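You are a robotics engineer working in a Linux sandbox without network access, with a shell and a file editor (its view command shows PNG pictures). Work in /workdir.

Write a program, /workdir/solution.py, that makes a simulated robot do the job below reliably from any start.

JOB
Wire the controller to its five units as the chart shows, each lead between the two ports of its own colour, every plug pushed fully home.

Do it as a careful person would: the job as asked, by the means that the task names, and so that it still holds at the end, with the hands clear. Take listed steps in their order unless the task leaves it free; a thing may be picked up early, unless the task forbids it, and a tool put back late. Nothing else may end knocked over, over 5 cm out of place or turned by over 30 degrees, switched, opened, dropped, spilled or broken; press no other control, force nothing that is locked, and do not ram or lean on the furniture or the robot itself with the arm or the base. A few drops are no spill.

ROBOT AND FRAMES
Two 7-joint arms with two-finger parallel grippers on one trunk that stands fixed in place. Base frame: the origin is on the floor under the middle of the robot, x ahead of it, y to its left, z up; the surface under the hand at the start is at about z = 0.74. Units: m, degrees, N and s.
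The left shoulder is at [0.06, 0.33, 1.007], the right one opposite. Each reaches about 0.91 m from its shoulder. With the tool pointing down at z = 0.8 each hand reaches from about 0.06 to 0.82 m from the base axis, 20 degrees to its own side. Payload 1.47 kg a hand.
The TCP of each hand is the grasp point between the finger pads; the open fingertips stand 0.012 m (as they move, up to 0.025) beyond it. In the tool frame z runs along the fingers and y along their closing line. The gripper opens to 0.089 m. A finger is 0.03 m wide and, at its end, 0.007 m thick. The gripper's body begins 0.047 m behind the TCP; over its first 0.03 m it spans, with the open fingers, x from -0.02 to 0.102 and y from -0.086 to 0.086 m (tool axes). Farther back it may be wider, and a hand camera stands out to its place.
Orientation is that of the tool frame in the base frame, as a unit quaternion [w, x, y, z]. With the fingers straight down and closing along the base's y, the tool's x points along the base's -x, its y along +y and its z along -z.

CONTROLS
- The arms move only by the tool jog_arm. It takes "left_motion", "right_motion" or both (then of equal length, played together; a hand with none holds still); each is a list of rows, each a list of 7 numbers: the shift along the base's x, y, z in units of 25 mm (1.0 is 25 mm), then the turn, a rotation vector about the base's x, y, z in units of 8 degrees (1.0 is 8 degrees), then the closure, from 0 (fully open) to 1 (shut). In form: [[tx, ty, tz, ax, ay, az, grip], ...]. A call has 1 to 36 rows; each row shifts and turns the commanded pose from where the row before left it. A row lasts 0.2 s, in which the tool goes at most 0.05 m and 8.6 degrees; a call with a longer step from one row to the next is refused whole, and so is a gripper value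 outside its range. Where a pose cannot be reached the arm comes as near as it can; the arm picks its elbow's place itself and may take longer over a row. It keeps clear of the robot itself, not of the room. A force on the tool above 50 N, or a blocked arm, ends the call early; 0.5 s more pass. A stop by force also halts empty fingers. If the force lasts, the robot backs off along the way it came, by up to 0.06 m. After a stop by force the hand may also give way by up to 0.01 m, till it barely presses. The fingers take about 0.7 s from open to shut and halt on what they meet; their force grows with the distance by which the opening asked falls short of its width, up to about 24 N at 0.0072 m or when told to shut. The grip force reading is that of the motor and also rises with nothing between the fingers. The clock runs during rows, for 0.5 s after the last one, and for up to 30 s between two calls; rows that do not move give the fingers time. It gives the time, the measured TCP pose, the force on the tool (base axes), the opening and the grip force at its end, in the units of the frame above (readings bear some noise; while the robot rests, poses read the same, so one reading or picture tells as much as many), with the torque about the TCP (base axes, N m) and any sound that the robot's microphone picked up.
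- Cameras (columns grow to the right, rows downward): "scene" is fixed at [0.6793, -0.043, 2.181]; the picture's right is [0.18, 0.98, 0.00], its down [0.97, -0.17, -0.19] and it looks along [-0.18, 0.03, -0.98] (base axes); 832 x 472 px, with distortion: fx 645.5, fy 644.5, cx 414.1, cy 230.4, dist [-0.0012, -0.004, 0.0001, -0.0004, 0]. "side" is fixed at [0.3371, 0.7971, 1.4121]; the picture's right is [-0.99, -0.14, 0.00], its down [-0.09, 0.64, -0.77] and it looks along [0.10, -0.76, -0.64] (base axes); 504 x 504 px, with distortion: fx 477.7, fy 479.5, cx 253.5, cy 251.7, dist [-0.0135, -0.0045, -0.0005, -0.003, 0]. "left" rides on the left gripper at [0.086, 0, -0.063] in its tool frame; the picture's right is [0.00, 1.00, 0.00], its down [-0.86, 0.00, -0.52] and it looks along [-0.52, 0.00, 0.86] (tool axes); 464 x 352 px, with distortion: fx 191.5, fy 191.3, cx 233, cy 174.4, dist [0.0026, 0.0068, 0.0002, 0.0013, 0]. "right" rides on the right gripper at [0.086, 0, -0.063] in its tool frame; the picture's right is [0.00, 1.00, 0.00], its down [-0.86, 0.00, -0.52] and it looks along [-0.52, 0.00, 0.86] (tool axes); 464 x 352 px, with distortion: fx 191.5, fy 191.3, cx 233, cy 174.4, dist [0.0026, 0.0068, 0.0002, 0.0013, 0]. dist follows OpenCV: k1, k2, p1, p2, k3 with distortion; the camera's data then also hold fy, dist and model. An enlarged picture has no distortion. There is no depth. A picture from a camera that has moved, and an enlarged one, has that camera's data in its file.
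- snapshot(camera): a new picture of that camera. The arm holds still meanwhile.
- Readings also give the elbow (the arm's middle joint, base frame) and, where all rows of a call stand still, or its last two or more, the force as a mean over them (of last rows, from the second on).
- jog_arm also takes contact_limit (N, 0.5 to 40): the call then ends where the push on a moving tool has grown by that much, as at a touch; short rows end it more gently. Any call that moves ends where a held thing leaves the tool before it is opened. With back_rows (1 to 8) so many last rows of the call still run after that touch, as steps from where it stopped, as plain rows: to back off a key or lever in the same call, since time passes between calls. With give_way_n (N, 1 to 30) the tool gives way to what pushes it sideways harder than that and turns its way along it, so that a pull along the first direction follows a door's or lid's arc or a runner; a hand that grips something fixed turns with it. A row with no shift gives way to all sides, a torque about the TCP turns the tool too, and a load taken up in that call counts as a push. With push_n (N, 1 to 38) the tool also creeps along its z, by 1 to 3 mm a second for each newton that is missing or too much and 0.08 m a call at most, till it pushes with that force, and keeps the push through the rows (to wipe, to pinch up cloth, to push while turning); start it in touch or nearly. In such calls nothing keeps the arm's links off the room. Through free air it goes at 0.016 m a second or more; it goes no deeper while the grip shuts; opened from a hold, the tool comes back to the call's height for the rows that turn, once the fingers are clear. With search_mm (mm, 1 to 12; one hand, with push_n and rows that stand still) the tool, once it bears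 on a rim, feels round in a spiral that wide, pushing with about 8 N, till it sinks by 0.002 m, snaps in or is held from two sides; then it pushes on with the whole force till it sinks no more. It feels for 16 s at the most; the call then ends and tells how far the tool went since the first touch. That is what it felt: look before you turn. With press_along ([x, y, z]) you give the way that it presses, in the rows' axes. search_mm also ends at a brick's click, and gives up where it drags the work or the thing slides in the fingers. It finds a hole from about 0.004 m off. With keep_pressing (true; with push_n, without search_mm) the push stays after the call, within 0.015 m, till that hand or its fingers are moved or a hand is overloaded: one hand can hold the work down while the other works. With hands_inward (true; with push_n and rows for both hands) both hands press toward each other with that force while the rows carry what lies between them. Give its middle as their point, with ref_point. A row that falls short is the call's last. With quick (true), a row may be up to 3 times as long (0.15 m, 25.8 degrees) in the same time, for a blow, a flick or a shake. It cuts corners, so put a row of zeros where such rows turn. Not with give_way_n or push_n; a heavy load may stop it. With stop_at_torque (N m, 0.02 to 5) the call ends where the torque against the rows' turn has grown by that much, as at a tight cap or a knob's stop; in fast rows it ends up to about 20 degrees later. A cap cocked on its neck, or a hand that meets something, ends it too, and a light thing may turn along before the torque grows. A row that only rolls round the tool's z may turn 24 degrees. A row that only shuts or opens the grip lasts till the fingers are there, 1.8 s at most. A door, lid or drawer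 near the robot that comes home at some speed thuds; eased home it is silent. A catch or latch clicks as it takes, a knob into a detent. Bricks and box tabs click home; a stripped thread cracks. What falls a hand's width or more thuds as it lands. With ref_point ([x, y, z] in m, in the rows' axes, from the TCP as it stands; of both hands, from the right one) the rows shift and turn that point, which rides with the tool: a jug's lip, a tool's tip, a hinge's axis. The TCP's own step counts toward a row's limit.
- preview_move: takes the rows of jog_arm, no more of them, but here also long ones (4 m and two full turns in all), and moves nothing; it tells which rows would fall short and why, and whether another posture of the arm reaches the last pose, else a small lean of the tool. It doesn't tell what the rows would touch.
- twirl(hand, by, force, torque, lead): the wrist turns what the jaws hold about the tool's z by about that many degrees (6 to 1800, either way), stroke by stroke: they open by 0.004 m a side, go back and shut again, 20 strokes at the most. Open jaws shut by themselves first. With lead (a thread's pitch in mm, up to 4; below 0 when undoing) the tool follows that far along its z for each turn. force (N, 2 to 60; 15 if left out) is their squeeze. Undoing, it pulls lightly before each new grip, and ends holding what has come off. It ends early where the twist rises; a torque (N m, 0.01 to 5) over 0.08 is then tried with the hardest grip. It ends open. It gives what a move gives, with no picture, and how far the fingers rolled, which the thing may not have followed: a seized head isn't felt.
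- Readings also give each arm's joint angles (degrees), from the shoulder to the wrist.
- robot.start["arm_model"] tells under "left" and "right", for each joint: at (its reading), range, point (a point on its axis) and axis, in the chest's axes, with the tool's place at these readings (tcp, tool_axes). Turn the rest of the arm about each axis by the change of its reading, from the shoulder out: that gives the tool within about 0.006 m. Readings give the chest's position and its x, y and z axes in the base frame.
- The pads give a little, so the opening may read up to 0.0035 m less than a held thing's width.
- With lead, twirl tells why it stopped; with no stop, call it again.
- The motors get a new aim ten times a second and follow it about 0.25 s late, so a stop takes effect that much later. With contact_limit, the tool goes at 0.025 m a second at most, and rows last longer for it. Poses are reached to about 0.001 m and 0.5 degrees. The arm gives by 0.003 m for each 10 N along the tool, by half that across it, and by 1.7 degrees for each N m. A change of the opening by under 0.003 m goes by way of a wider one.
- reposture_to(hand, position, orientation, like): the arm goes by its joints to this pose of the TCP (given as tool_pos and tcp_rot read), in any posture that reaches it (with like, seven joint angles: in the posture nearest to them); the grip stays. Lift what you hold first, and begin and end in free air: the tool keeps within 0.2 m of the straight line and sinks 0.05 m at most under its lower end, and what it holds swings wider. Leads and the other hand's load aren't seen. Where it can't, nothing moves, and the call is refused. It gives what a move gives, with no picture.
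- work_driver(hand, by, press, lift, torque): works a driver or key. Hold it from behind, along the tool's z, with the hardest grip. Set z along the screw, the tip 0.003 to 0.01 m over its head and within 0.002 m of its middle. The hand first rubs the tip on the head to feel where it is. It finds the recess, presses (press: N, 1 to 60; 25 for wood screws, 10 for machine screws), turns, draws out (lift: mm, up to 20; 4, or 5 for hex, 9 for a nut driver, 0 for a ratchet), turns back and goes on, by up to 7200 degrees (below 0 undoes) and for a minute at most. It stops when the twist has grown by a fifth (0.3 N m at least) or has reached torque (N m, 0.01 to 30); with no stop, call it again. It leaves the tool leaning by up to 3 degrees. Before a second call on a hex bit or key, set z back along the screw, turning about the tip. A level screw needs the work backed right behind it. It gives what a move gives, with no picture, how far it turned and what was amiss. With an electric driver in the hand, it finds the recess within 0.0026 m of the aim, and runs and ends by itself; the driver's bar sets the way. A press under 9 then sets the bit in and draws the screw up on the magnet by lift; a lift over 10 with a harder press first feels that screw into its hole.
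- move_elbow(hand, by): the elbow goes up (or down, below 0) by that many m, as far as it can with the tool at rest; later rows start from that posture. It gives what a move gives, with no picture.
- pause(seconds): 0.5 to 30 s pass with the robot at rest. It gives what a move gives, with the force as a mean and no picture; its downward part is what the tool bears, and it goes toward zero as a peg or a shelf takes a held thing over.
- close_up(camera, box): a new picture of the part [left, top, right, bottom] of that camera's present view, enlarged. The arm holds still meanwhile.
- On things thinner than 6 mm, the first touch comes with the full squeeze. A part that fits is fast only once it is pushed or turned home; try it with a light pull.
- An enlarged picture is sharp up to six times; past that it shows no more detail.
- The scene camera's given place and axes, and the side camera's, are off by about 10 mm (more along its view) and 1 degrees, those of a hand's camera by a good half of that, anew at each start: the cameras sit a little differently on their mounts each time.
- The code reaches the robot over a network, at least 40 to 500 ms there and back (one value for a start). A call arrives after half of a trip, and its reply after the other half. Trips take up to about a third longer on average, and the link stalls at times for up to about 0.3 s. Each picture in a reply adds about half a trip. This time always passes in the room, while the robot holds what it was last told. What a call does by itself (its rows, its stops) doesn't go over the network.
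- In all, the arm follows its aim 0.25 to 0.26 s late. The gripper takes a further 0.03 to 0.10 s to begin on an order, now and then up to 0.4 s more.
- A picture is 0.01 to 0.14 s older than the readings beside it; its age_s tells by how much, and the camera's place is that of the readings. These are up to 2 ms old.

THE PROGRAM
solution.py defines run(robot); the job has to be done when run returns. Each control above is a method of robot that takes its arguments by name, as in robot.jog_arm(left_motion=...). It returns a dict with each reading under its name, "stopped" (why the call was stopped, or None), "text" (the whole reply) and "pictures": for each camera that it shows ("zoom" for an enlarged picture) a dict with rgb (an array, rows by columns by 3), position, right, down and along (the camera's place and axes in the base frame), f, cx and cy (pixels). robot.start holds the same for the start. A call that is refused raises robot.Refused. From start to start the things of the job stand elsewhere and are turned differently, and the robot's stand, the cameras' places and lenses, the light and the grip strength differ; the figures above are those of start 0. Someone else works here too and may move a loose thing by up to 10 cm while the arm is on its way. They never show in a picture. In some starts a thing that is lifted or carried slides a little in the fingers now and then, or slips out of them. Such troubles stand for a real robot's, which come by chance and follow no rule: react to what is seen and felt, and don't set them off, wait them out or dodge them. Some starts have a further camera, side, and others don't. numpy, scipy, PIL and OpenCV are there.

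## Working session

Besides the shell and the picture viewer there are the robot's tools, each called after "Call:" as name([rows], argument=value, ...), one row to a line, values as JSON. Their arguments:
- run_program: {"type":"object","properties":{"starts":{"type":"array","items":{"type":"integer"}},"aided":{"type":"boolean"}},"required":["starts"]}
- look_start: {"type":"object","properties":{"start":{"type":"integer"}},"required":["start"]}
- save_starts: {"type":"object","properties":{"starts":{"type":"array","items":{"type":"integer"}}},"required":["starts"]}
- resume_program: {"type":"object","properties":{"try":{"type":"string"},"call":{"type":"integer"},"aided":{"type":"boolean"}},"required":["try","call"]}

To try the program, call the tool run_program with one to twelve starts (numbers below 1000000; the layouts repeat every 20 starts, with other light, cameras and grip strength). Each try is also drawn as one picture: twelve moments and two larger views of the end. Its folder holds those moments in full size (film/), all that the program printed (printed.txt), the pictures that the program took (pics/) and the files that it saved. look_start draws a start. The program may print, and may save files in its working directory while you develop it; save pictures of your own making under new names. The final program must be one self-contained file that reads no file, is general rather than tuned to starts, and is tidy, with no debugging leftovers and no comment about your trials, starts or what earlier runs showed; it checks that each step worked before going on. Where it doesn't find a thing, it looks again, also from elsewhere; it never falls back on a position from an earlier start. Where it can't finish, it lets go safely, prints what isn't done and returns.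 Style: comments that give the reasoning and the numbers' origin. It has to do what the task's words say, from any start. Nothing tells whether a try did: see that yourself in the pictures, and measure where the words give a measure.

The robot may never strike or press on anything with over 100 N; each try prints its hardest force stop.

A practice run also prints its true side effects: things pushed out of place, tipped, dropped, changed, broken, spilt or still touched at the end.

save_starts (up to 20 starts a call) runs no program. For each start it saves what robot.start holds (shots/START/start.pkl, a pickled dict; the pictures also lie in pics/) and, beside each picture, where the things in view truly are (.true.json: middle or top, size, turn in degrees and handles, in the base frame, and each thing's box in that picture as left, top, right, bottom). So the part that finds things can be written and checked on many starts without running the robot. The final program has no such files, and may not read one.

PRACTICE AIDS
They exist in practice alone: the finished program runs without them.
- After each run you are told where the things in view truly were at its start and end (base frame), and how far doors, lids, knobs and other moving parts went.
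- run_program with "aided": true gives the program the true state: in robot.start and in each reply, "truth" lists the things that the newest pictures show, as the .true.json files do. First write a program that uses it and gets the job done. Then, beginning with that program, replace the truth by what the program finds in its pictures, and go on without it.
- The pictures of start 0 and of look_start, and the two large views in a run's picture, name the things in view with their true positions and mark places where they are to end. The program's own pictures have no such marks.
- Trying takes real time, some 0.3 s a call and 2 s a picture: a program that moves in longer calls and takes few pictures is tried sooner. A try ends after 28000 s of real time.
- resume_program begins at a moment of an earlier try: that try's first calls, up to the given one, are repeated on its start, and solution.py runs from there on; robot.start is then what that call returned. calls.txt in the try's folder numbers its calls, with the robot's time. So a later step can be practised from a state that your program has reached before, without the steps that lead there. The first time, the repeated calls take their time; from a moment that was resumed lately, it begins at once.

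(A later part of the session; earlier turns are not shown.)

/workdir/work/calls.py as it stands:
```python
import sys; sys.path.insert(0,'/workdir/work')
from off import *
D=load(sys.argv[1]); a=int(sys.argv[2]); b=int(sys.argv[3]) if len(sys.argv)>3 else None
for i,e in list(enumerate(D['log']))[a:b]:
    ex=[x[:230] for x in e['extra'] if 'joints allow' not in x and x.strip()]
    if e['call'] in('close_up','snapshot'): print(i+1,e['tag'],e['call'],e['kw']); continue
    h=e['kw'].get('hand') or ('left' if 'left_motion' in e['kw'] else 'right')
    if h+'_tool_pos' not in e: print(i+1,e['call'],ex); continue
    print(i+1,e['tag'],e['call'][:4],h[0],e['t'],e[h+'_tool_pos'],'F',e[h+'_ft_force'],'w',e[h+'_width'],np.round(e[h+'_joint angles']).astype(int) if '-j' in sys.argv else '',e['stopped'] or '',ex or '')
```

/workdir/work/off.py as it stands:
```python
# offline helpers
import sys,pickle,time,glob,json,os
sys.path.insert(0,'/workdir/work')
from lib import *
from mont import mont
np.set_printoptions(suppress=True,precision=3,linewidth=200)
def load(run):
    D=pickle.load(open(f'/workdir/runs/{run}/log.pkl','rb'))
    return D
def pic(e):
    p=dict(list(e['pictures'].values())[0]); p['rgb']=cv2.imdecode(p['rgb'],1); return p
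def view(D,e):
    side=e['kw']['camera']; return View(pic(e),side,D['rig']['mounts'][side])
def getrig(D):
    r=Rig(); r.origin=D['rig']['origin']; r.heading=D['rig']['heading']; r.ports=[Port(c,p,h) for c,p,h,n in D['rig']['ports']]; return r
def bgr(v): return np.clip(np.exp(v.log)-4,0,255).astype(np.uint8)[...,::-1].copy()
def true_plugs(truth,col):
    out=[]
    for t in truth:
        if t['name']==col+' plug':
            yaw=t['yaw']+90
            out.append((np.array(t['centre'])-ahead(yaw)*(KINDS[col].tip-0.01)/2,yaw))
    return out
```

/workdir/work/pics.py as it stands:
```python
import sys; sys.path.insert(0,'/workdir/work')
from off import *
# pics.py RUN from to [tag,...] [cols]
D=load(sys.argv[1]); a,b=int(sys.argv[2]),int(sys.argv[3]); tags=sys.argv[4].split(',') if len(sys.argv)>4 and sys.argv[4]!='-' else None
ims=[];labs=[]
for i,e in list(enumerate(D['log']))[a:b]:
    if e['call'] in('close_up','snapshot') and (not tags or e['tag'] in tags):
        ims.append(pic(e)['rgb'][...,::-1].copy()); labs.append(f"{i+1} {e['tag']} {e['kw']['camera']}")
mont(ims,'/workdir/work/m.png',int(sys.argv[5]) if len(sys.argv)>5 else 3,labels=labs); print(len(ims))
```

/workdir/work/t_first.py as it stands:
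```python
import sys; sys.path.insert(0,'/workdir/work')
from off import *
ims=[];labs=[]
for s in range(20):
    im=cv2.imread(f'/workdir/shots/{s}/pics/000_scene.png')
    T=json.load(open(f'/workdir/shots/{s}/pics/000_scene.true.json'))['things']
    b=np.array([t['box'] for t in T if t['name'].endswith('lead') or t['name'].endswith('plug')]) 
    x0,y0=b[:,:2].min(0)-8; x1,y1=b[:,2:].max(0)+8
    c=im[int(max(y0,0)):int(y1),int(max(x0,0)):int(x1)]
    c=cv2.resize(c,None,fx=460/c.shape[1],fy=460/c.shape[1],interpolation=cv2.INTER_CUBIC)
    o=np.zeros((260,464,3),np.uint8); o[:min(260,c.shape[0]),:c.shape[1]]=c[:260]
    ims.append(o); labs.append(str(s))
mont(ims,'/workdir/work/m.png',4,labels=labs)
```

```bash
cd /workdir; grep -v -e HOLD -e PUSHED -e GAP runs/014_start21/dev.txt | head -70 | cut -c1-240
```

```text
[63 t=87.8] SEEN red(0.083,0.135,21)(0.186,0.133,15) blue(-0.026,0.110,-7)(-0.138,0.100,1) yellow(0.271,0.202,-21)(0.369,0.166,-19) green(-0.277,0.169,-27)(-0.184,0.121,-24) grey(0.017,0.081,-12)(-0.084,0.094,-14)
[67 t=87.8] COVERS {'red': {'grey'}, 'blue': {'green'}, 'grey': {'blue'}}
[67 t=87.8] PLAN [('green', '(-0.416,0.100,0)'), ('blue', '(-0.116,0.270,0)'), ('grey', 'wire'), ('green', 'wire'), ('yellow', 'wire'), ('red', 'wire'), ('blue', 'wire')]
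[67 t=87.8] STEP green ('right', '(-0.277,0.169,-27)', '(-0.420,0.130,-14)')
[87 t=135.9] SEEN red(0.084,0.135,21)(0.186,0.133,15) blue(-0.026,0.109,-6)(-0.137,0.100,2) yellow(0.271,0.201,-20)(0.369,0.165,-19) green(-0.421,0.130,-16)(-0.191,0.119,21) grey(0.018,0.081,-12)(-0.084,0.093,-14)
[87 t=135.9] STEP green ('right', '(-0.191,0.119,21)', '(-0.270,0.130,0)')
[108 t=176.8] SEEN red(0.083,0.135,21)(0.186,0.133,15) blue(-0.026,0.109,-6)(-0.138,0.100,2) yellow(0.271,0.202,-21)(0.369,0.166,-20) green(-0.270,0.131,-1)(-0.420,0.129,-24) grey(0.017,0.081,-12)(-0.084,0.094,-13)
[108 t=176.8] STEP green ('right', '(-0.420,0.129,-24)', '(-0.520,0.100,-17)')
[128 t=217.2] SEEN red(0.083,0.135,21)(0.186,0.133,15) blue(-0.026,0.109,-6)(-0.137,0.100,2) yellow(0.271,0.202,-21)(0.369,0.166,-19) green(-0.272,0.125,33)(-0.523,0.100,-18) grey(0.018,0.081,-12)(-0.084,0.093,-14)
[128 t=217.2] STEP green ('right', '(-0.272,0.125,33)', '(-0.416,0.100,0)')
[150 t=260.8] SEEN red(0.083,0.135,20)(0.186,0.133,15) blue(-0.026,0.110,-6)(-0.138,0.101,1) yellow(0.271,0.201,-21)(0.369,0.165,-20) green(-0.416,0.100,-7)(-0.522,0.100,-20) grey(0.017,0.082,-12)(-0.085,0.094,-13)
[152 t=260.8] COVERS {'red': {'grey'}, 'grey': {'blue'}}
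[152 t=260.8] PLAN [('blue', '(-0.116,0.270,0)'), ('grey', 'wire'), ('green', 'wire'), ('yellow', 'wire'), ('red', 'wire'), ('blue', 'wire')]
[152 t=260.8] STEP blue ('right', '(-0.138,0.101,1)', '(-0.220,0.270,-17)')
[172 t=306.1] SEEN red(0.083,0.135,21)(0.186,0.133,15) blue(-0.030,0.110,7)(-0.223,0.269,-40) yellow(0.271,0.202,-21)(0.369,0.165,-19) green(-0.415,0.100,-7)(-0.522,0.100,-20) grey(0.017,0.081,-12)(-0.085,0.094,-13)
[172 t=306.1] STEP blue ('right', '(-0.030,0.110,7)', '(-0.116,0.270,0)')
[192 t=347.0] SEEN red(0.083,0.135,21)(0.186,0.133,15) blue(-0.117,0.271,-2)(-0.228,0.271,-29) yellow(0.271,0.202,-21)(0.369,0.166,-20) green(-0.415,0.099,-7)(-0.522,0.100,-19) grey(0.017,0.081,-12)(-0.084,0.094,-13)
[193 t=347.0] COVERS {'red': {'grey'}}
[193 t=347.0] PLAN [('grey', 'wire'), ('green', 'wire'), ('yellow', 'wire'), ('red', 'wire'), ('blue', 'wire')]
[193 t=347.0] STEP grey ('right', '(-0.084,0.094,-13)', '(-0.170,0.130,-7)')
[212 t=387.5] SEEN red(0.079,0.135,31)(0.186,0.133,15) blue(-0.228,0.272,-28)(-0.117,0.271,-2) yellow(0.271,0.201,-21)(0.369,0.165,-19) green(-0.415,0.100,-7)(-0.522,0.100,-19) grey(0.018,0.078,-15)(-0.171,0.130,-28)
[212 t=387.5] STEP grey ('left', '(0.018,0.078,-15)', '(-0.096,0.019,0P)')
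[236 t=434.0] SEEN red(0.077,0.089,50)(0.182,0.132,35) blue(-0.227,0.272,-27)(-0.118,0.271,-2) yellow(0.271,0.202,-21)(0.369,0.166,-20) green(-0.415,0.100,-7)(-0.522,0.100,-20) grey(-0.096,0.019,0P)(-0.175,0.126,-25)
[238 t=434.0] COVERS {'red': {'grey'}, 'grey': {'red'}}
[238 t=434.0] PLAN [('grey', 'wire'), ('green', 'wire'), ('yellow', 'wire'), ('red', 'wire'), ('blue', 'wire')]
[238 t=434.0] STEP grey ('right', '(-0.175,0.126,-25)', '(-0.385,0.018,0P)')
[264 t=495.9] SEEN red(0.030,0.184,73)(-0.066,0.113,76) blue(-0.227,0.272,-25)(-0.134,0.274,-18) yellow(0.271,0.202,-21)(0.369,0.165,-20) green(-0.416,0.100,-7)(-0.523,0.100,-20)
[265 t=495.9] COVERS {'red': {'blue'}}
[265 t=495.9] PLAN [('blue', '(-0.236,0.270,0)'), ('red', '(0.124,0.100,0)'), ('yellow', 'wire'), ('red', 'wire'), ('blue', 'wire'), ('green', 'wire')]
[265 t=495.9] STEP blue ('right', '(-0.227,0.272,-25)', '(-0.340,0.270,-9)')
[285 t=535.9] SEEN red(0.031,0.184,74)(-0.066,0.113,76) blue(-0.340,0.272,-10)(-0.137,0.274,11) yellow(0.271,0.202,-21)(0.369,0.165,-20) green(-0.416,0.100,-7)(-0.522,0.100,-20)
[285 t=535.9] STEP blue ('right', '(-0.137,0.274,11)', '(-0.236,0.270,0)')
[306 t=573.7] SEEN red(0.031,0.184,73)(-0.065,0.112,76) blue(-0.338,0.272,-14)(-0.236,0.273,1) yellow(0.271,0.202,-21)(0.369,0.166,-19) green(-0.415,0.100,-7)(-0.522,0.100,-20)
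[306 t=573.7] COVERS {}
[306 t=573.7] PLAN [('red', '(0.124,0.100,0)'), ('yellow', 'wire'), ('red', 'wire'), ('blue', 'wire'), ('green', 'wire')]
[306 t=573.7] STEP red ('left', '(0.031,0.184,73)', '(0.124,0.100,7)')
[325 t=610.6] SEEN red(-0.073,0.083,61)(0.118,0.104,53) blue(-0.338,0.272,-14)(-0.236,0.273,1) yellow(0.271,0.202,-21)(0.369,0.165,-20) green(-0.415,0.100,-7)(-0.522,0.100,-20)
[325 t=610.6] STEP red ('left', '(-0.073,0.083,61)', '(0.020,0.100,0)')
[344 t=647.6] SEEN red(0.064,0.123,67)(0.015,0.089,56) blue(-0.338,0.272,-14)(-0.236,0.273,1) yellow(0.271,0.202,-21)(0.369,0.166,-20) green(-0.415,0.100,-7)(-0.522,0.100,-20)
[344 t=647.6] STEP red ('left', '(0.064,0.123,67)', '(0.124,0.100,0)')
[363 t=684.6] SEEN red(0.016,0.053,54)(0.117,0.092,49) blue(-0.338,0.272,-14)(-0.236,0.273,1) yellow(0.271,0.201,-21)(0.369,0.165,-20) green(-0.415,0.100,-7)(-0.522,0.100,-20)
[363 t=684.6] STEP red ('left', '(0.016,0.053,54)', '(0.020,0.100,0)')
[371 t=702.5] TROUBLE in grip something is pinched together with the red plug
[371 t=702.5] TROUBLE in take something is pinched together with the red plug
[378 t=713.7] SEEN red(0.017,0.054,54)(0.117,0.092,48) blue(-0.338,0.272,-14)(-0.236,0.273,1) yellow(0.271,0.201,-21)(0.369,0.165,-20) green(-0.415,0.100,-7)(-0.522,0.100,-20)
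[378 t=713.7] COVERS {}
[378 t=713.7] PLAN [('red', '(0.124,0.100,0)'), ('yellow', 'wire'), ('red', 'wire'), ('blue', 'wire'), ('green', 'wire')]
[378 t=713.7] STEP red ('right', '(0.017,0.054,54)', '(0.020,0.100,0)')
[389 t=737.4] TROUBLE in grip something is pinched together with the red plug
[389 t=737.4] TROUBLE in take something is pinched together with the red plug
[396 t=748.0] SEEN red(0.017,0.055,55)(0.117,0.093,48) blue(-0.338,0.272,-14)(-0.236,0.273,1) yellow(0.271,0.202,-21)(0.369,0.165,-20) green(-0.415,0.100,-7)(-0.522,0.100,-19)
[396 t=748.0] COVERS {}
[396 t=748.0] PLAN [('red', '(0.124,0.100,0)'), ('yellow', 'wire'), ('red', 'wire'), ('blue', 'wire'), ('green', 'wire')]
[396 t=748.0] STEP red ('left', '(0.017,0.055,55)', '(0.020,0.100,0)')
[405 t=768.0] TROUBLE in grip something is pinched together with the red plug
[405 t=768.0] TROUBLE in take something is pinched together with the red plug
[412 t=779.0] SEEN red(0.017,0.055,55)(0.117,0.092,48) blue(-0.338,0.272,-14)(-0.236,0.273,1) yellow(0.271,0.201,-21)(0.369,0.165,-20) green(-0.415,0.100,-7)(-0.522,0.100,-19)
[412 t=779.0] COVERS {}
[412 t=779.0] PLAN [('red', '(0.124,0.100,0)'), ('yellow', 'wire'), ('red', 'wire'), ('blue', 'wire'), ('green', 'wire')]
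[412 t=779.0] STEP red ('right', '(0.017,0.055,55)', '(0.020,0.100,0)')
[422 t=801.1] TROUBLE in grip something is pinched together with the red plug
[422 t=801.1] TROUBLE in take something is pinched together with the red plug
[429 t=812.0] SEEN red(0.017,0.054,55)(0.117,0.092,49) blue(-0.338,0.272,-13)(-0.237,0.273,1) yellow(0.271,0.202,-21)(0.369,0.166,-20) green(-0.416,0.099,-7)(-0.523,0.100,-19)
[429 t=812.0] COVERS {}
[429 t=812.0] PLAN [('red', '(0.124,0.100,0)'), ('yellow', 'wire'), ('red', 'wire'), ('blue', 'wire'), ('green', 'wire')]
[429 t=812.0] STEP red ('left', '(0.017,0.054,55)', '(0.020,0.100,0)')
[437 t=830.8] TROUBLE in grip something is pinched together with the red plug
[437 t=830.8] TROUBLE in take something is pinched together with the red plug
[444 t=841.9] SEEN red(0.017,0.056,54)(0.117,0.092,49) blue(-0.338,0.272,-13)(-0.236,0.273,1) yellow(0.271,0.202,-21)(0.369,0.166,-19) green(-0.415,0.099,-7)(-0.522,0.100,-20)
[444 t=841.9] COVERS {}
```

```bash
cd /workdir; sed -i "s/if t\['name'\].endswith('lead') or t\['name'\].endswith('plug')\]/if 'box' in t and (t['name'].endswith('lead') or t['name'].endswith('plug'))]/" work/t_first.py; python3 work/pics.py 014_start21 186 380 look_over,find_covers 6
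```

```text
34
```

View /workdir/work/m.png

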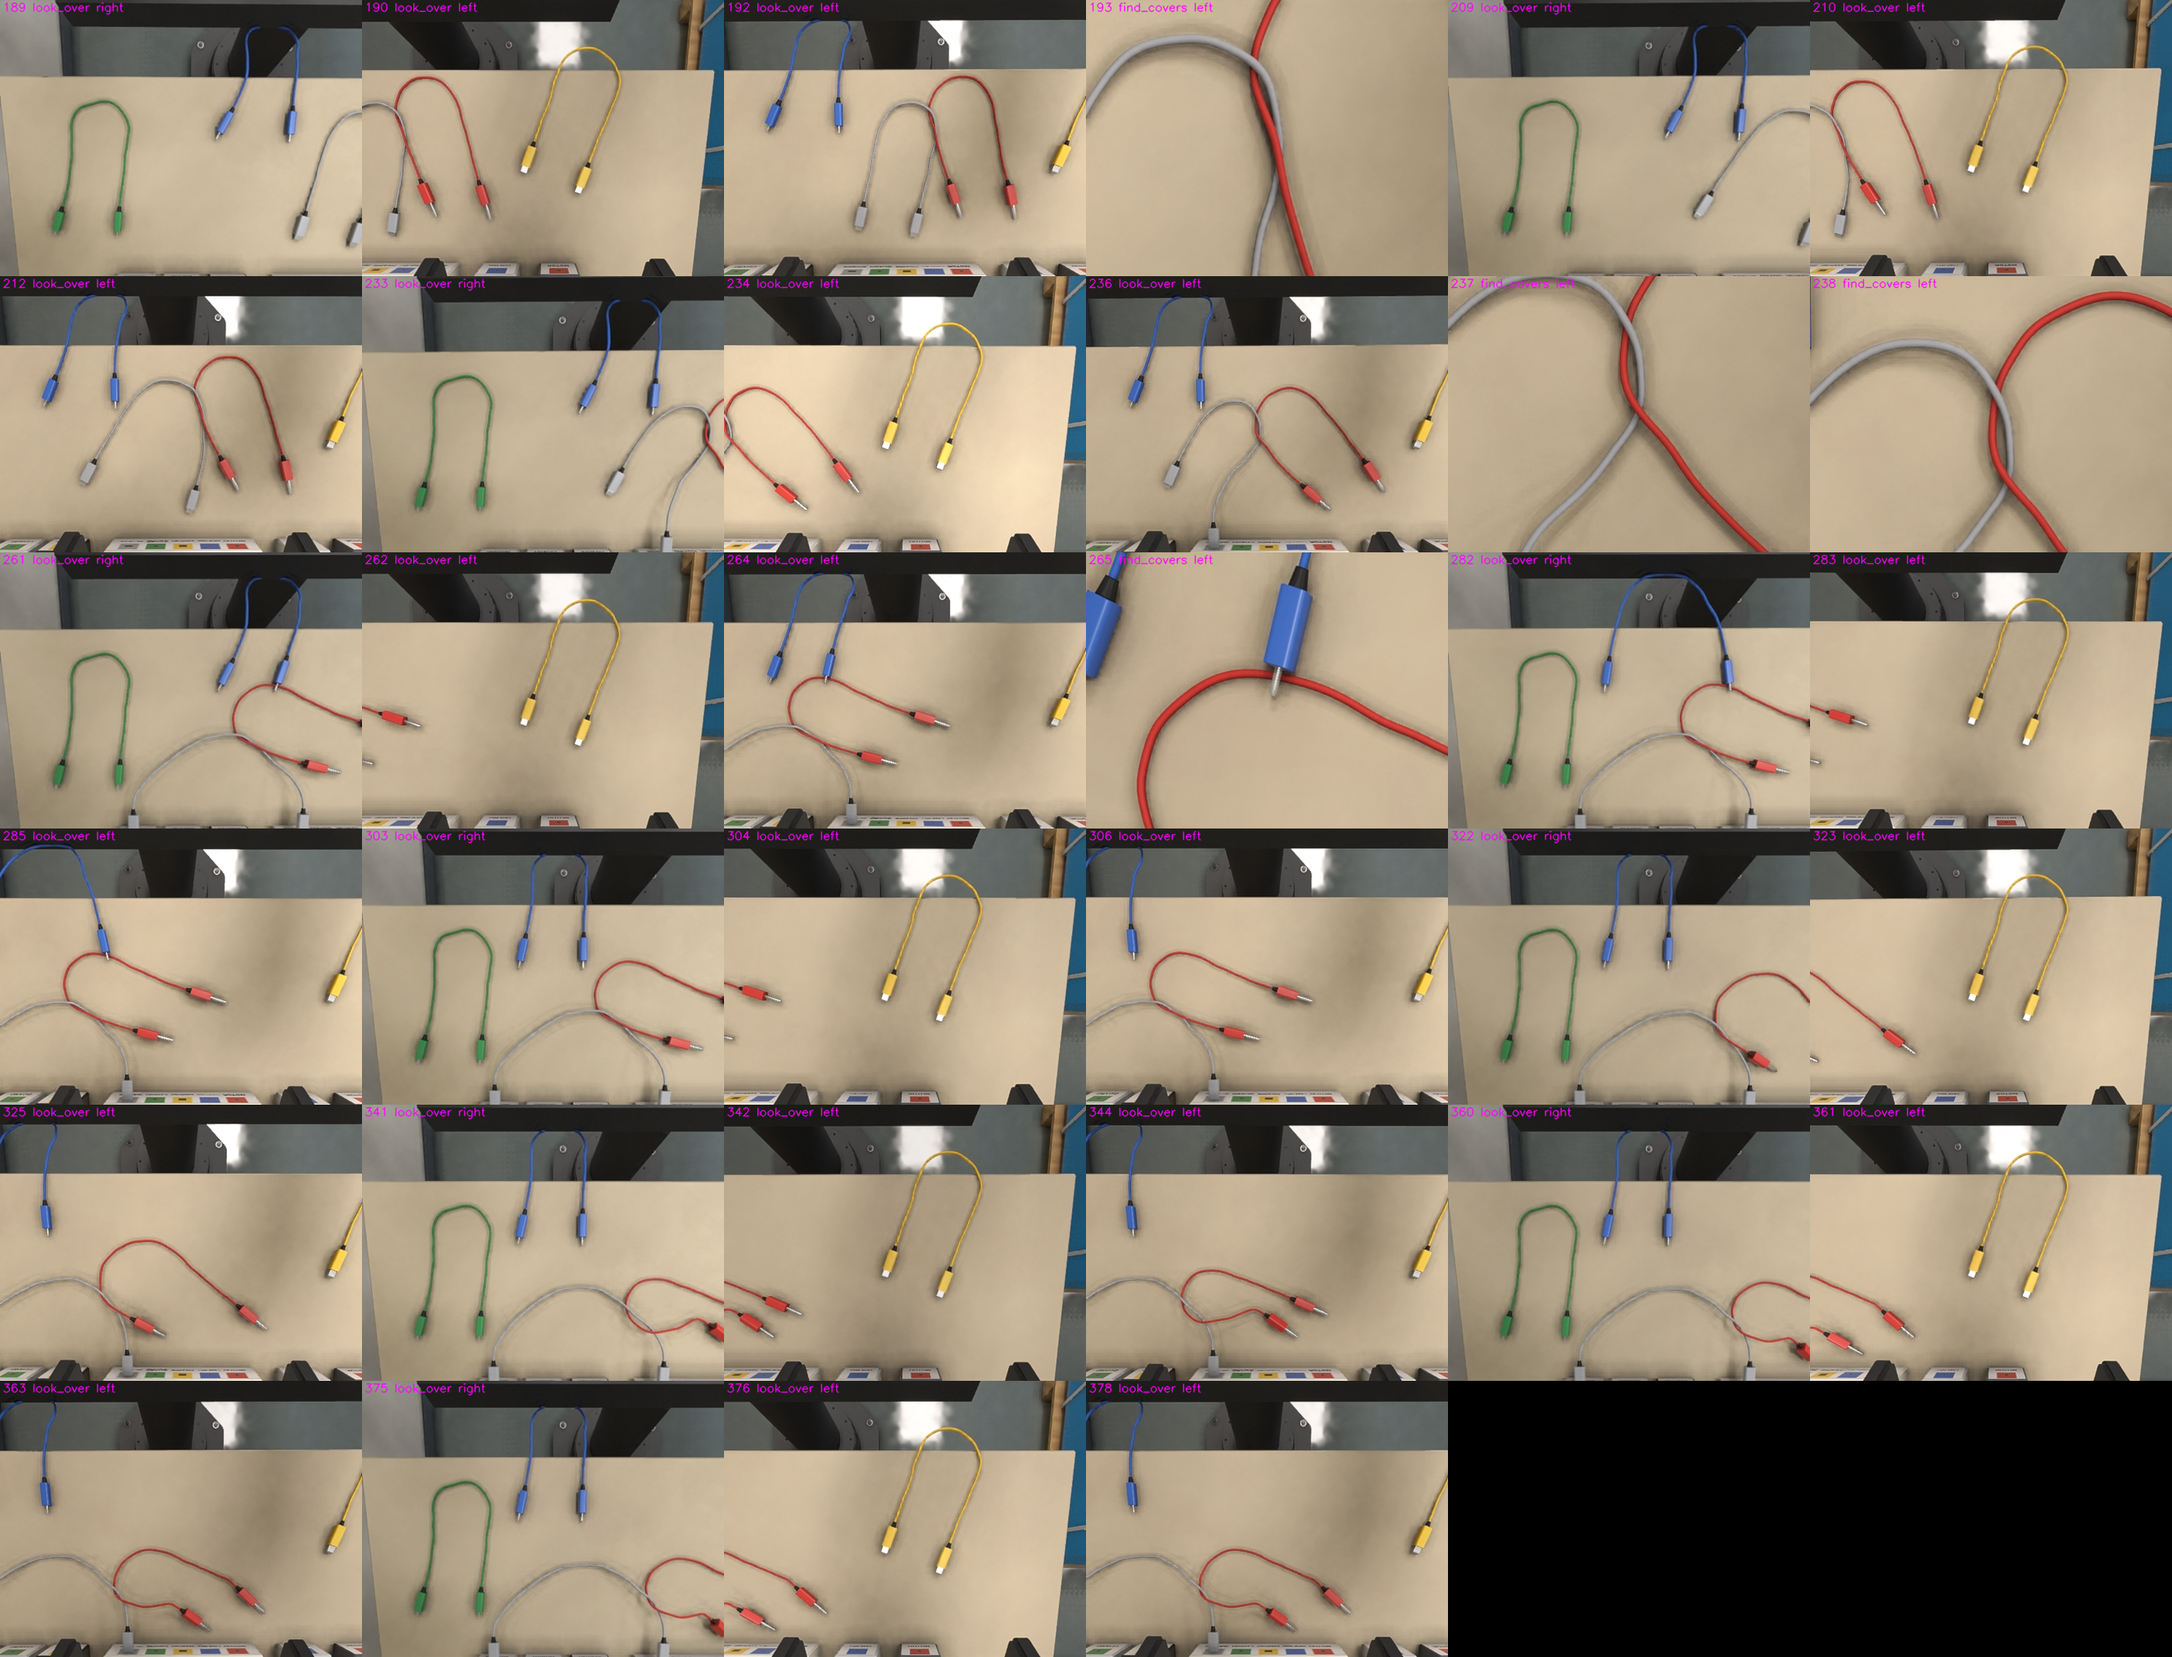

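```bash
cd /workdir; grep -v -e HOLD -e PUSHED  runs/014_start33/dev.txt | grep -v "GAP .* -\?0\.[0-7]" | cut -c1-230 | head -90; ls runs/014_start33 runs/014_start33/film
```

```text
[59 t=79.3] SEEN red(0.236,0.093,-25)(0.150,0.153,-30) blue(-0.115,0.091,-29)(-0.200,0.149,-32) yellow(0.307,0.096,21)(0.404,0.135,23) green(-0.348,0.115,26)(-0.441,0.070,25) grey(-0.020,0.079,37)(0.063,0.140,40)
[63 t=79.3] COVERS {'red': {'yellow'}, 'blue': {'grey'}, 'yellow': {'red'}, 'grey': {'blue'}}
[63 t=79.3] PLAN [('grey', '(0.094,0.100,0)'), ('blue', '(-0.116,0.270,0)'), ('green', 'wire'), ('grey', 'wire'), ('yellow', 'wire'), ('red', 'wire'), ('blue', 'wire')]
[63 t=79.3] STEP grey ('left', '(0.063,0.140,40)', '(0.094,0.100,0)')
[85 t=153.7] SEEN red(0.236,0.093,-25)(0.150,0.153,-30) blue(-0.115,0.091,-29)(-0.200,0.149,-32) yellow(0.307,0.096,21)(0.404,0.135,23) green(-0.348,0.116,26)(-0.441,0.070,26) grey(-0.021,0.078,43)(0.094,0.099,26)
[85 t=153.7] STEP grey ('right', '(-0.021,0.078,43)', '(-0.010,0.100,0)')
[104 t=189.9] SEEN red(0.236,0.093,-25)(0.150,0.153,-30) blue(-0.116,0.094,-22)(-0.200,0.150,-32) yellow(0.307,0.096,21)(0.405,0.135,23) green(-0.347,0.116,26)(-0.441,0.070,26) grey(-0.011,0.094,16)(0.091,0.103,29)
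[108 t=189.9] COVERS {'red': {'yellow'}, 'blue': {'grey'}, 'yellow': {'red'}, 'grey': {'blue'}}
[108 t=189.9] PLAN [('blue', '(-0.116,0.270,0)'), ('green', 'wire'), ('grey', 'wire'), ('yellow', 'wire'), ('red', 'wire'), ('blue', 'wire')]
[108 t=189.9] STEP blue ('right', '(-0.116,0.094,-22)', '(-0.116,0.270,0)')
[128 t=261.9] SEEN red(0.236,0.093,-25)(0.150,0.153,-30) blue(-0.185,0.161,-40)(-0.165,0.243,-40) yellow(0.307,0.096,21)(0.404,0.135,23) green(-0.347,0.116,26)(-0.441,0.071,26) grey(-0.012,0.094,18)(0.091,0.104,27)
[128 t=261.9] STEP blue ('right', '(-0.185,0.161,-40)', '(-0.245,0.130,0)')
[148 t=297.4] SEEN red(0.236,0.093,-25)(0.150,0.153,-30) blue(-0.244,0.131,-17)(-0.243,0.233,-47) yellow(0.307,0.096,21)(0.404,0.135,23) green(-0.348,0.116,26)(-0.441,0.071,26) grey(-0.016,0.088,35)(0.089,0.106,32)
[148 t=297.4] STEP blue ('right', '(-0.243,0.233,-47)', '(-0.116,0.270,7)')
[158 t=317.2] TROUBLE in grip something is pinched together with the blue plug
[158 t=317.2] TROUBLE in take something is pinched together with the blue plug
[165 t=327.2] SEEN red(0.236,0.094,-25)(0.150,0.153,-30) blue(-0.243,0.130,-17)(-0.244,0.233,-49) yellow(0.307,0.096,21)(0.405,0.135,23) green(-0.347,0.116,26)(-0.441,0.070,26) grey(-0.016,0.088,35)(0.090,0.106,32)
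[169 t=327.2] COVERS {'red': {'yellow'}, 'blue': {'grey'}, 'yellow': {'red'}, 'grey': {'blue'}}
[169 t=327.2] PLAN [('blue', '(-0.236,0.270,0)'), ('green', 'wire'), ('grey', 'wire'), ('yellow', 'wire'), ('red', 'wire'), ('blue', 'wire')]
[169 t=327.2] STEP blue ('right', '(-0.243,0.130,-17)', '(-0.340,0.270,0)')
[189 t=399.1] SEEN red(0.236,0.093,-25)(0.150,0.153,-30) blue(-0.353,0.275,-22)(-0.296,0.319,-65) yellow(0.307,0.096,21)(0.404,0.135,23) green(-0.347,0.116,26)(-0.441,0.070,26) grey(0.032,0.153,47)(-0.071,0.117,47)
[193 t=408.0] COVERS {'red': {'yellow'}, 'blue': {'grey'}, 'yellow': {'red'}}
[193 t=408.0] PLAN [('green', '(-0.416,0.100,0)'), ('grey', 'wire'), ('yellow', 'wire'), ('red', 'wire'), ('blue', 'wire'), ('green', 'wire')]
[193 t=408.0] STEP green ('right', '(-0.441,0.070,26)', '(-0.520,0.100,-4)')
[212 t=469.8] SEEN red(0.236,0.094,-25)(0.150,0.153,-30) blue(-0.353,0.275,-22)(-0.297,0.319,-66) yellow(0.307,0.096,21)(0.404,0.135,23) green(-0.348,0.116,26)(-0.520,0.100,-5) grey(0.032,0.153,47)(-0.071,0.117,47)
[212 t=469.8] STEP green ('right', '(-0.348,0.116,26)', '(-0.416,0.100,0)')
[233 t=508.3] SEEN red(0.236,0.094,-25)(0.150,0.153,-30) blue(-0.353,0.275,-22)(-0.297,0.320,-66) yellow(0.307,0.096,21)(0.404,0.135,23) green(-0.417,0.100,-1)(-0.520,0.100,-4) grey(0.032,0.153,47)(-0.071,0.117,46)
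[238 t=519.4] COVERS {'red': {'yellow'}, 'blue': {'grey'}, 'yellow': {'red'}, 'grey': {'blue'}}
[238 t=519.4] PLAN [('grey', 'wire'), ('yellow', 'wire'), ('red', 'wire'), ('blue', 'wire'), ('green', 'wire')]
[238 t=519.4] STEP grey ('right', '(-0.071,0.117,46)', '(-0.170,0.130,-9)')
[259 t=583.2] SEEN red(0.236,0.094,-25)(0.151,0.153,-30) blue(-0.353,0.274,-30)(-0.291,0.310,-65) yellow(0.307,0.096,21)(0.405,0.135,23) green(-0.416,0.100,-1)(-0.519,0.100,-5) grey(0.031,0.153,43)(-0.170,0.131,-3)
[259 t=583.2] STEP grey ('right', '(0.031,0.153,43)', '(-0.096,0.019,0P)')
[285 t=629.9] SEEN red(0.236,0.093,-25)(0.150,0.153,-30) blue(-0.353,0.274,-29)(-0.291,0.311,-65) yellow(0.307,0.096,21)(0.405,0.135,23) green(-0.417,0.100,-1)(-0.520,0.100,-5) grey(-0.096,0.019,0P)(-0.176,0.130,7)
[285 t=629.9] STEP grey ('right', '(-0.176,0.130,7)', '(-0.385,0.019,0P)')
[310 t=674.1] SEEN red(0.236,0.093,-25)(0.150,0.153,-30) blue(-0.358,0.282,-53)(-0.291,0.292,-95) yellow(0.307,0.096,21)(0.405,0.135,23) green(-0.417,0.100,-1)(-0.520,0.100,-4)
[312 t=674.1] COVERS {'red': {'yellow'}, 'yellow': {'red'}}
[312 t=674.1] PLAN [('yellow', 'wire'), ('red', 'wire'), ('blue', 'wire'), ('green', 'wire')]
[312 t=674.1] STEP yellow ('left', '(0.307,0.096,21)', '(0.130,0.230,-23)')
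[332 t=717.7] SEEN red(0.242,0.122,-25)(0.166,0.203,-27) blue(-0.358,0.282,-53)(-0.291,0.292,-95) yellow(0.405,0.132,29)(0.123,0.222,-43) green(-0.417,0.100,-2)(-0.520,0.100,-4)
[333 t=717.7] COVERS {'red': {'yellow'}}
[333 t=717.7] PLAN [('yellow', 'wire'), ('red', 'wire'), ('blue', 'wire'), ('green', 'wire')]
[333 t=717.7] STEP yellow ('left', '(0.405,0.132,29)', '(0.217,0.200,0)')
[353 t=759.3] SEEN red(0.243,0.122,-25)(0.166,0.203,-27) blue(-0.358,0.282,-53)(-0.291,0.292,-95) yellow(0.221,0.185,-51)(0.124,0.220,-53) green(-0.417,0.100,-1)(-0.520,0.100,-5)
[353 t=759.3] STEP yellow ('left', '(0.124,0.220,-53)', '(-0.070,0.140,-24)')
[373 t=796.6] SEEN red(0.232,0.136,31)(0.146,0.144,46) blue(-0.358,0.282,-53)(-0.291,0.292,-94) yellow(-0.071,0.140,-30)(0.199,0.157,22) green(-0.417,0.100,-1)(-0.520,0.100,-4)
[374 t=796.6] COVERS {'red': {'yellow'}}
[374 t=796.6] PLAN [('yellow', 'wire'), ('red', 'wire'), ('blue', 'wire'), ('green', 'wire')]
[374 t=796.6] STEP yellow ('left', '(0.199,0.157,22)', '(0.000,0.019,0P)')
[401 t=845.8] SEEN red(0.196,0.124,72)(0.131,0.120,27) blue(-0.358,0.282,-53)(-0.291,0.292,-95) yellow(0.000,0.019,0P)(-0.087,0.118,-22) green(-0.417,0.100,-1)(-0.520,0.100,-4)
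[401 t=845.8] STEP yellow ('right', '(-0.087,0.118,-22)', '(-0.215,0.019,-0P)')
[424 t=887.2] SEEN red(0.175,0.134,81)(0.131,0.120,42) blue(-0.358,0.283,-53)(-0.291,0.292,-95) green(-0.417,0.101,-1)(-0.520,0.101,-5)
[424 t=887.2] COVERS {}
[424 t=887.2] PLAN [('red', 'wire'), ('blue', 'wire'), ('green', 'wire')]
[424 t=887.2] STEP red ('left', '(0.175,0.134,81)', '(0.325,0.019,-0P)')
[451 t=939.5] SEEN red(0.325,0.019,-0P)(0.139,0.214,114) blue(-0.358,0.283,-53)(-0.291,0.292,-95) green(-0.417,0.101,-1)(-0.520,0.100,-4)
[451 t=939.5] STEP red ('left', '(0.139,0.214,114)', '(0.096,0.019,0P)')
[482 t=997.4] SEEN blue(-0.358,0.282,-53)(-0.291,0.292,-95) green(-0.417,0.100,-1)(-0.520,0.100,-4)
[482 t=997.4] COVERS {}
[482 t=997.4] PLAN [('blue', 'wire'), ('green', 'wire')]
[482 t=997.4] STEP blue ('right', '(-0.291,0.292,-95)', '(-0.070,0.200,25)')
[489 t=1014.7] TROUBLE in grip something is pinched together with the blue plug
[489 t=1014.7] TROUBLE in take something is pinched together with the blue plug
[496 t=1026.1] SEEN blue(-0.360,0.282,-56)(-0.291,0.294,-109) green(-0.417,0.100,-2)(-0.520,0.100,-4)
[496 t=1026.1] COVERS {}
[496 t=1026.1] PLAN [('blue', 'wire'), ('green', 'wire')]
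[496 t=1026.1] STEP blue ('right', '(-0.291,0.294,-109)', '(-0.083,0.200,23)')
[517 t=1073.0] SEEN blue(-0.085,0.132,-23)(-0.083,0.202,26) green(-0.417,0.100,-1)(-0.520,0.100,-4)
[517 t=1073.0] STEP blue ('left', '(-0.083,0.202,26)', '(0.142,0.150,13)')
[527 t=1098.4] TROUBLE in carry the left hand was stopped: stopped in row 11 (left hand): the held thing left the tool; the commanded pose is now the measured one
[527 t=1098.4] TROUBLE in lay_down the left hand was stopped: stopped in row 11 (left hand): the held thing left the tool; the commanded pose is now the measured one
[538 t=1115.6] SEEN blue(-0.053,0.151,-2)(-0.085,0.207,24) green(-0.417,0.100,-1)(-0.520,0.100,-4)
[538 t=1115.6] COVERS {}
[538 t=1115.6] PLAN [('blue', 'wire'), ('green', 'wire')]
[538 t=1115.6] STEP blue ('right', '(-0.085,0.207,24)', '(0.130,0.150,5)')
[557 t=1150.7] SEEN blue(-0.010,0.100,-85)(0.125,0.150,-1) green(-0.417,0.101,-1)(-0.520,0.100,-5)
[557 t=1150.7] STEP blue ('left', '(-0.010,0.100,-85)', '(0.215,0.019,-0P)')
[585 t=1198.0] SEEN blue(0.215,0.019,-0P)(0.106,0.136,22) green(-0.417,0.100,-1)(-0.520,0.100,-5)
[585 t=1198.0] STEP blue ('left', '(0.106,0.136,22)', '(0.048,0.019,0P)')
[612 t=1243.2] SEEN green(-0.417,0.100,-1)(-0.520,0.100,-5)
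[612 t=1243.2] COVERS {}
[612 t=1243.2] PLAN [('green', 'wire')]
[612 t=1243.2] STEP green ('right', '(-0.520,0.100,-5)', '(-0.508,0.130,0)')
[631 t=1276.0] SEEN green(-0.417,0.100,-2)(-0.508,0.129,-1)
[631 t=1276.0] STEP green ('right', '(-0.417,0.100,-2)', '(-0.220,0.140,23)')
[652 t=1311.3] SEEN green(-0.220,0.141,26)(-0.504,0.126,-34)
[652 t=1311.3] STEP green ('right', '(-0.504,0.126,-34)', '(-0.300,0.019,0P)')
[679 t=1356.0] SEEN green(-0.300,0.019,0P)(-0.220,0.139,30)
[679 t=1356.0] STEP green ('right', '(-0.220,0.139,30)', '(-0.048,0.019,0P)')
[728 t=1436.7] SEEN grey(-0.096,0.019,0P)(-0.160,0.076,-27)
[728 t=1436.7] COVERS {}
runs/014_start33:
calls.txt
dev.txt
film
film.png
log.pkl
pics
printed.txt
solution.py

runs/014_start33/film:
00_0s.png
01_39s.png
02_79s.png
03_139s.png
04_231s.png
05_322s.png
06_519s.png
07_726s.png
08_1006s.png
09_1182s.png
10_1389s.png
11_1510s.png
```

```bash
cd /workdir; python3 work/calls.py 014_start24 0 | cut -c1-220 | tail -16; python3 work/pics.py 014_start24 0 40 - 5
```

```text
17  jog_ l 32.3 [0.6227, 0.0343, 0.9211] F [0.0, -0.3, 0.4] w 0.089   
18  close_up {'camera': 'left', 'box': [199, 117, 375, 251]}
19  jog_ l 34.7 [0.5656, 0.2043, 0.9274] F [-0.6, 0.4, 0.0] w 0.089   
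20  close_up {'camera': 'left', 'box': [119, 85, 345, 257]}
21  jog_ l 37.5 [0.5648, 0.4022, 0.9325] F [-0.3, -0.9, -0.3] w 0.089   
22  close_up {'camera': 'left', 'box': [122, 84, 345, 253]}
23  jog_ l 39.8 [0.6227, 0.3651, 0.8707] F [0.3, -0.5, -0.9] w 0.089   
24  close_up {'camera': 'left', 'box': [195, 175, 273, 233]}
25  jog_ l 41.3 [0.5921, 0.3703, 0.873] F [0.5, 0.0, -1.0] w 0.089   
26  close_up {'camera': 'left', 'box': [191, 195, 269, 254]}
27  jog_ l 42.9 [0.6109, 0.3642, 0.9146] F [1.0, -1.0, 0.3] w 0.089   
28  close_up {'camera': 'left', 'box': [196, 160, 274, 218]}
29 release jog_ l 44.3 [0.6108, 0.3643, 0.9145] F [-0.1, -0.7, 0.2] w 0.089   
30 release jog_ r 45.4 [0.3801, -0.4799, 1.0598] F [-0.4, -0.2, 0.3] w 0.0886   
31  jog_ l 47.9 [0.3824, 0.4822, 1.0583] F [-0.9, 0.4, 0.5] w 0.089   
32  snapshot {'camera': 'scene'}
13
```

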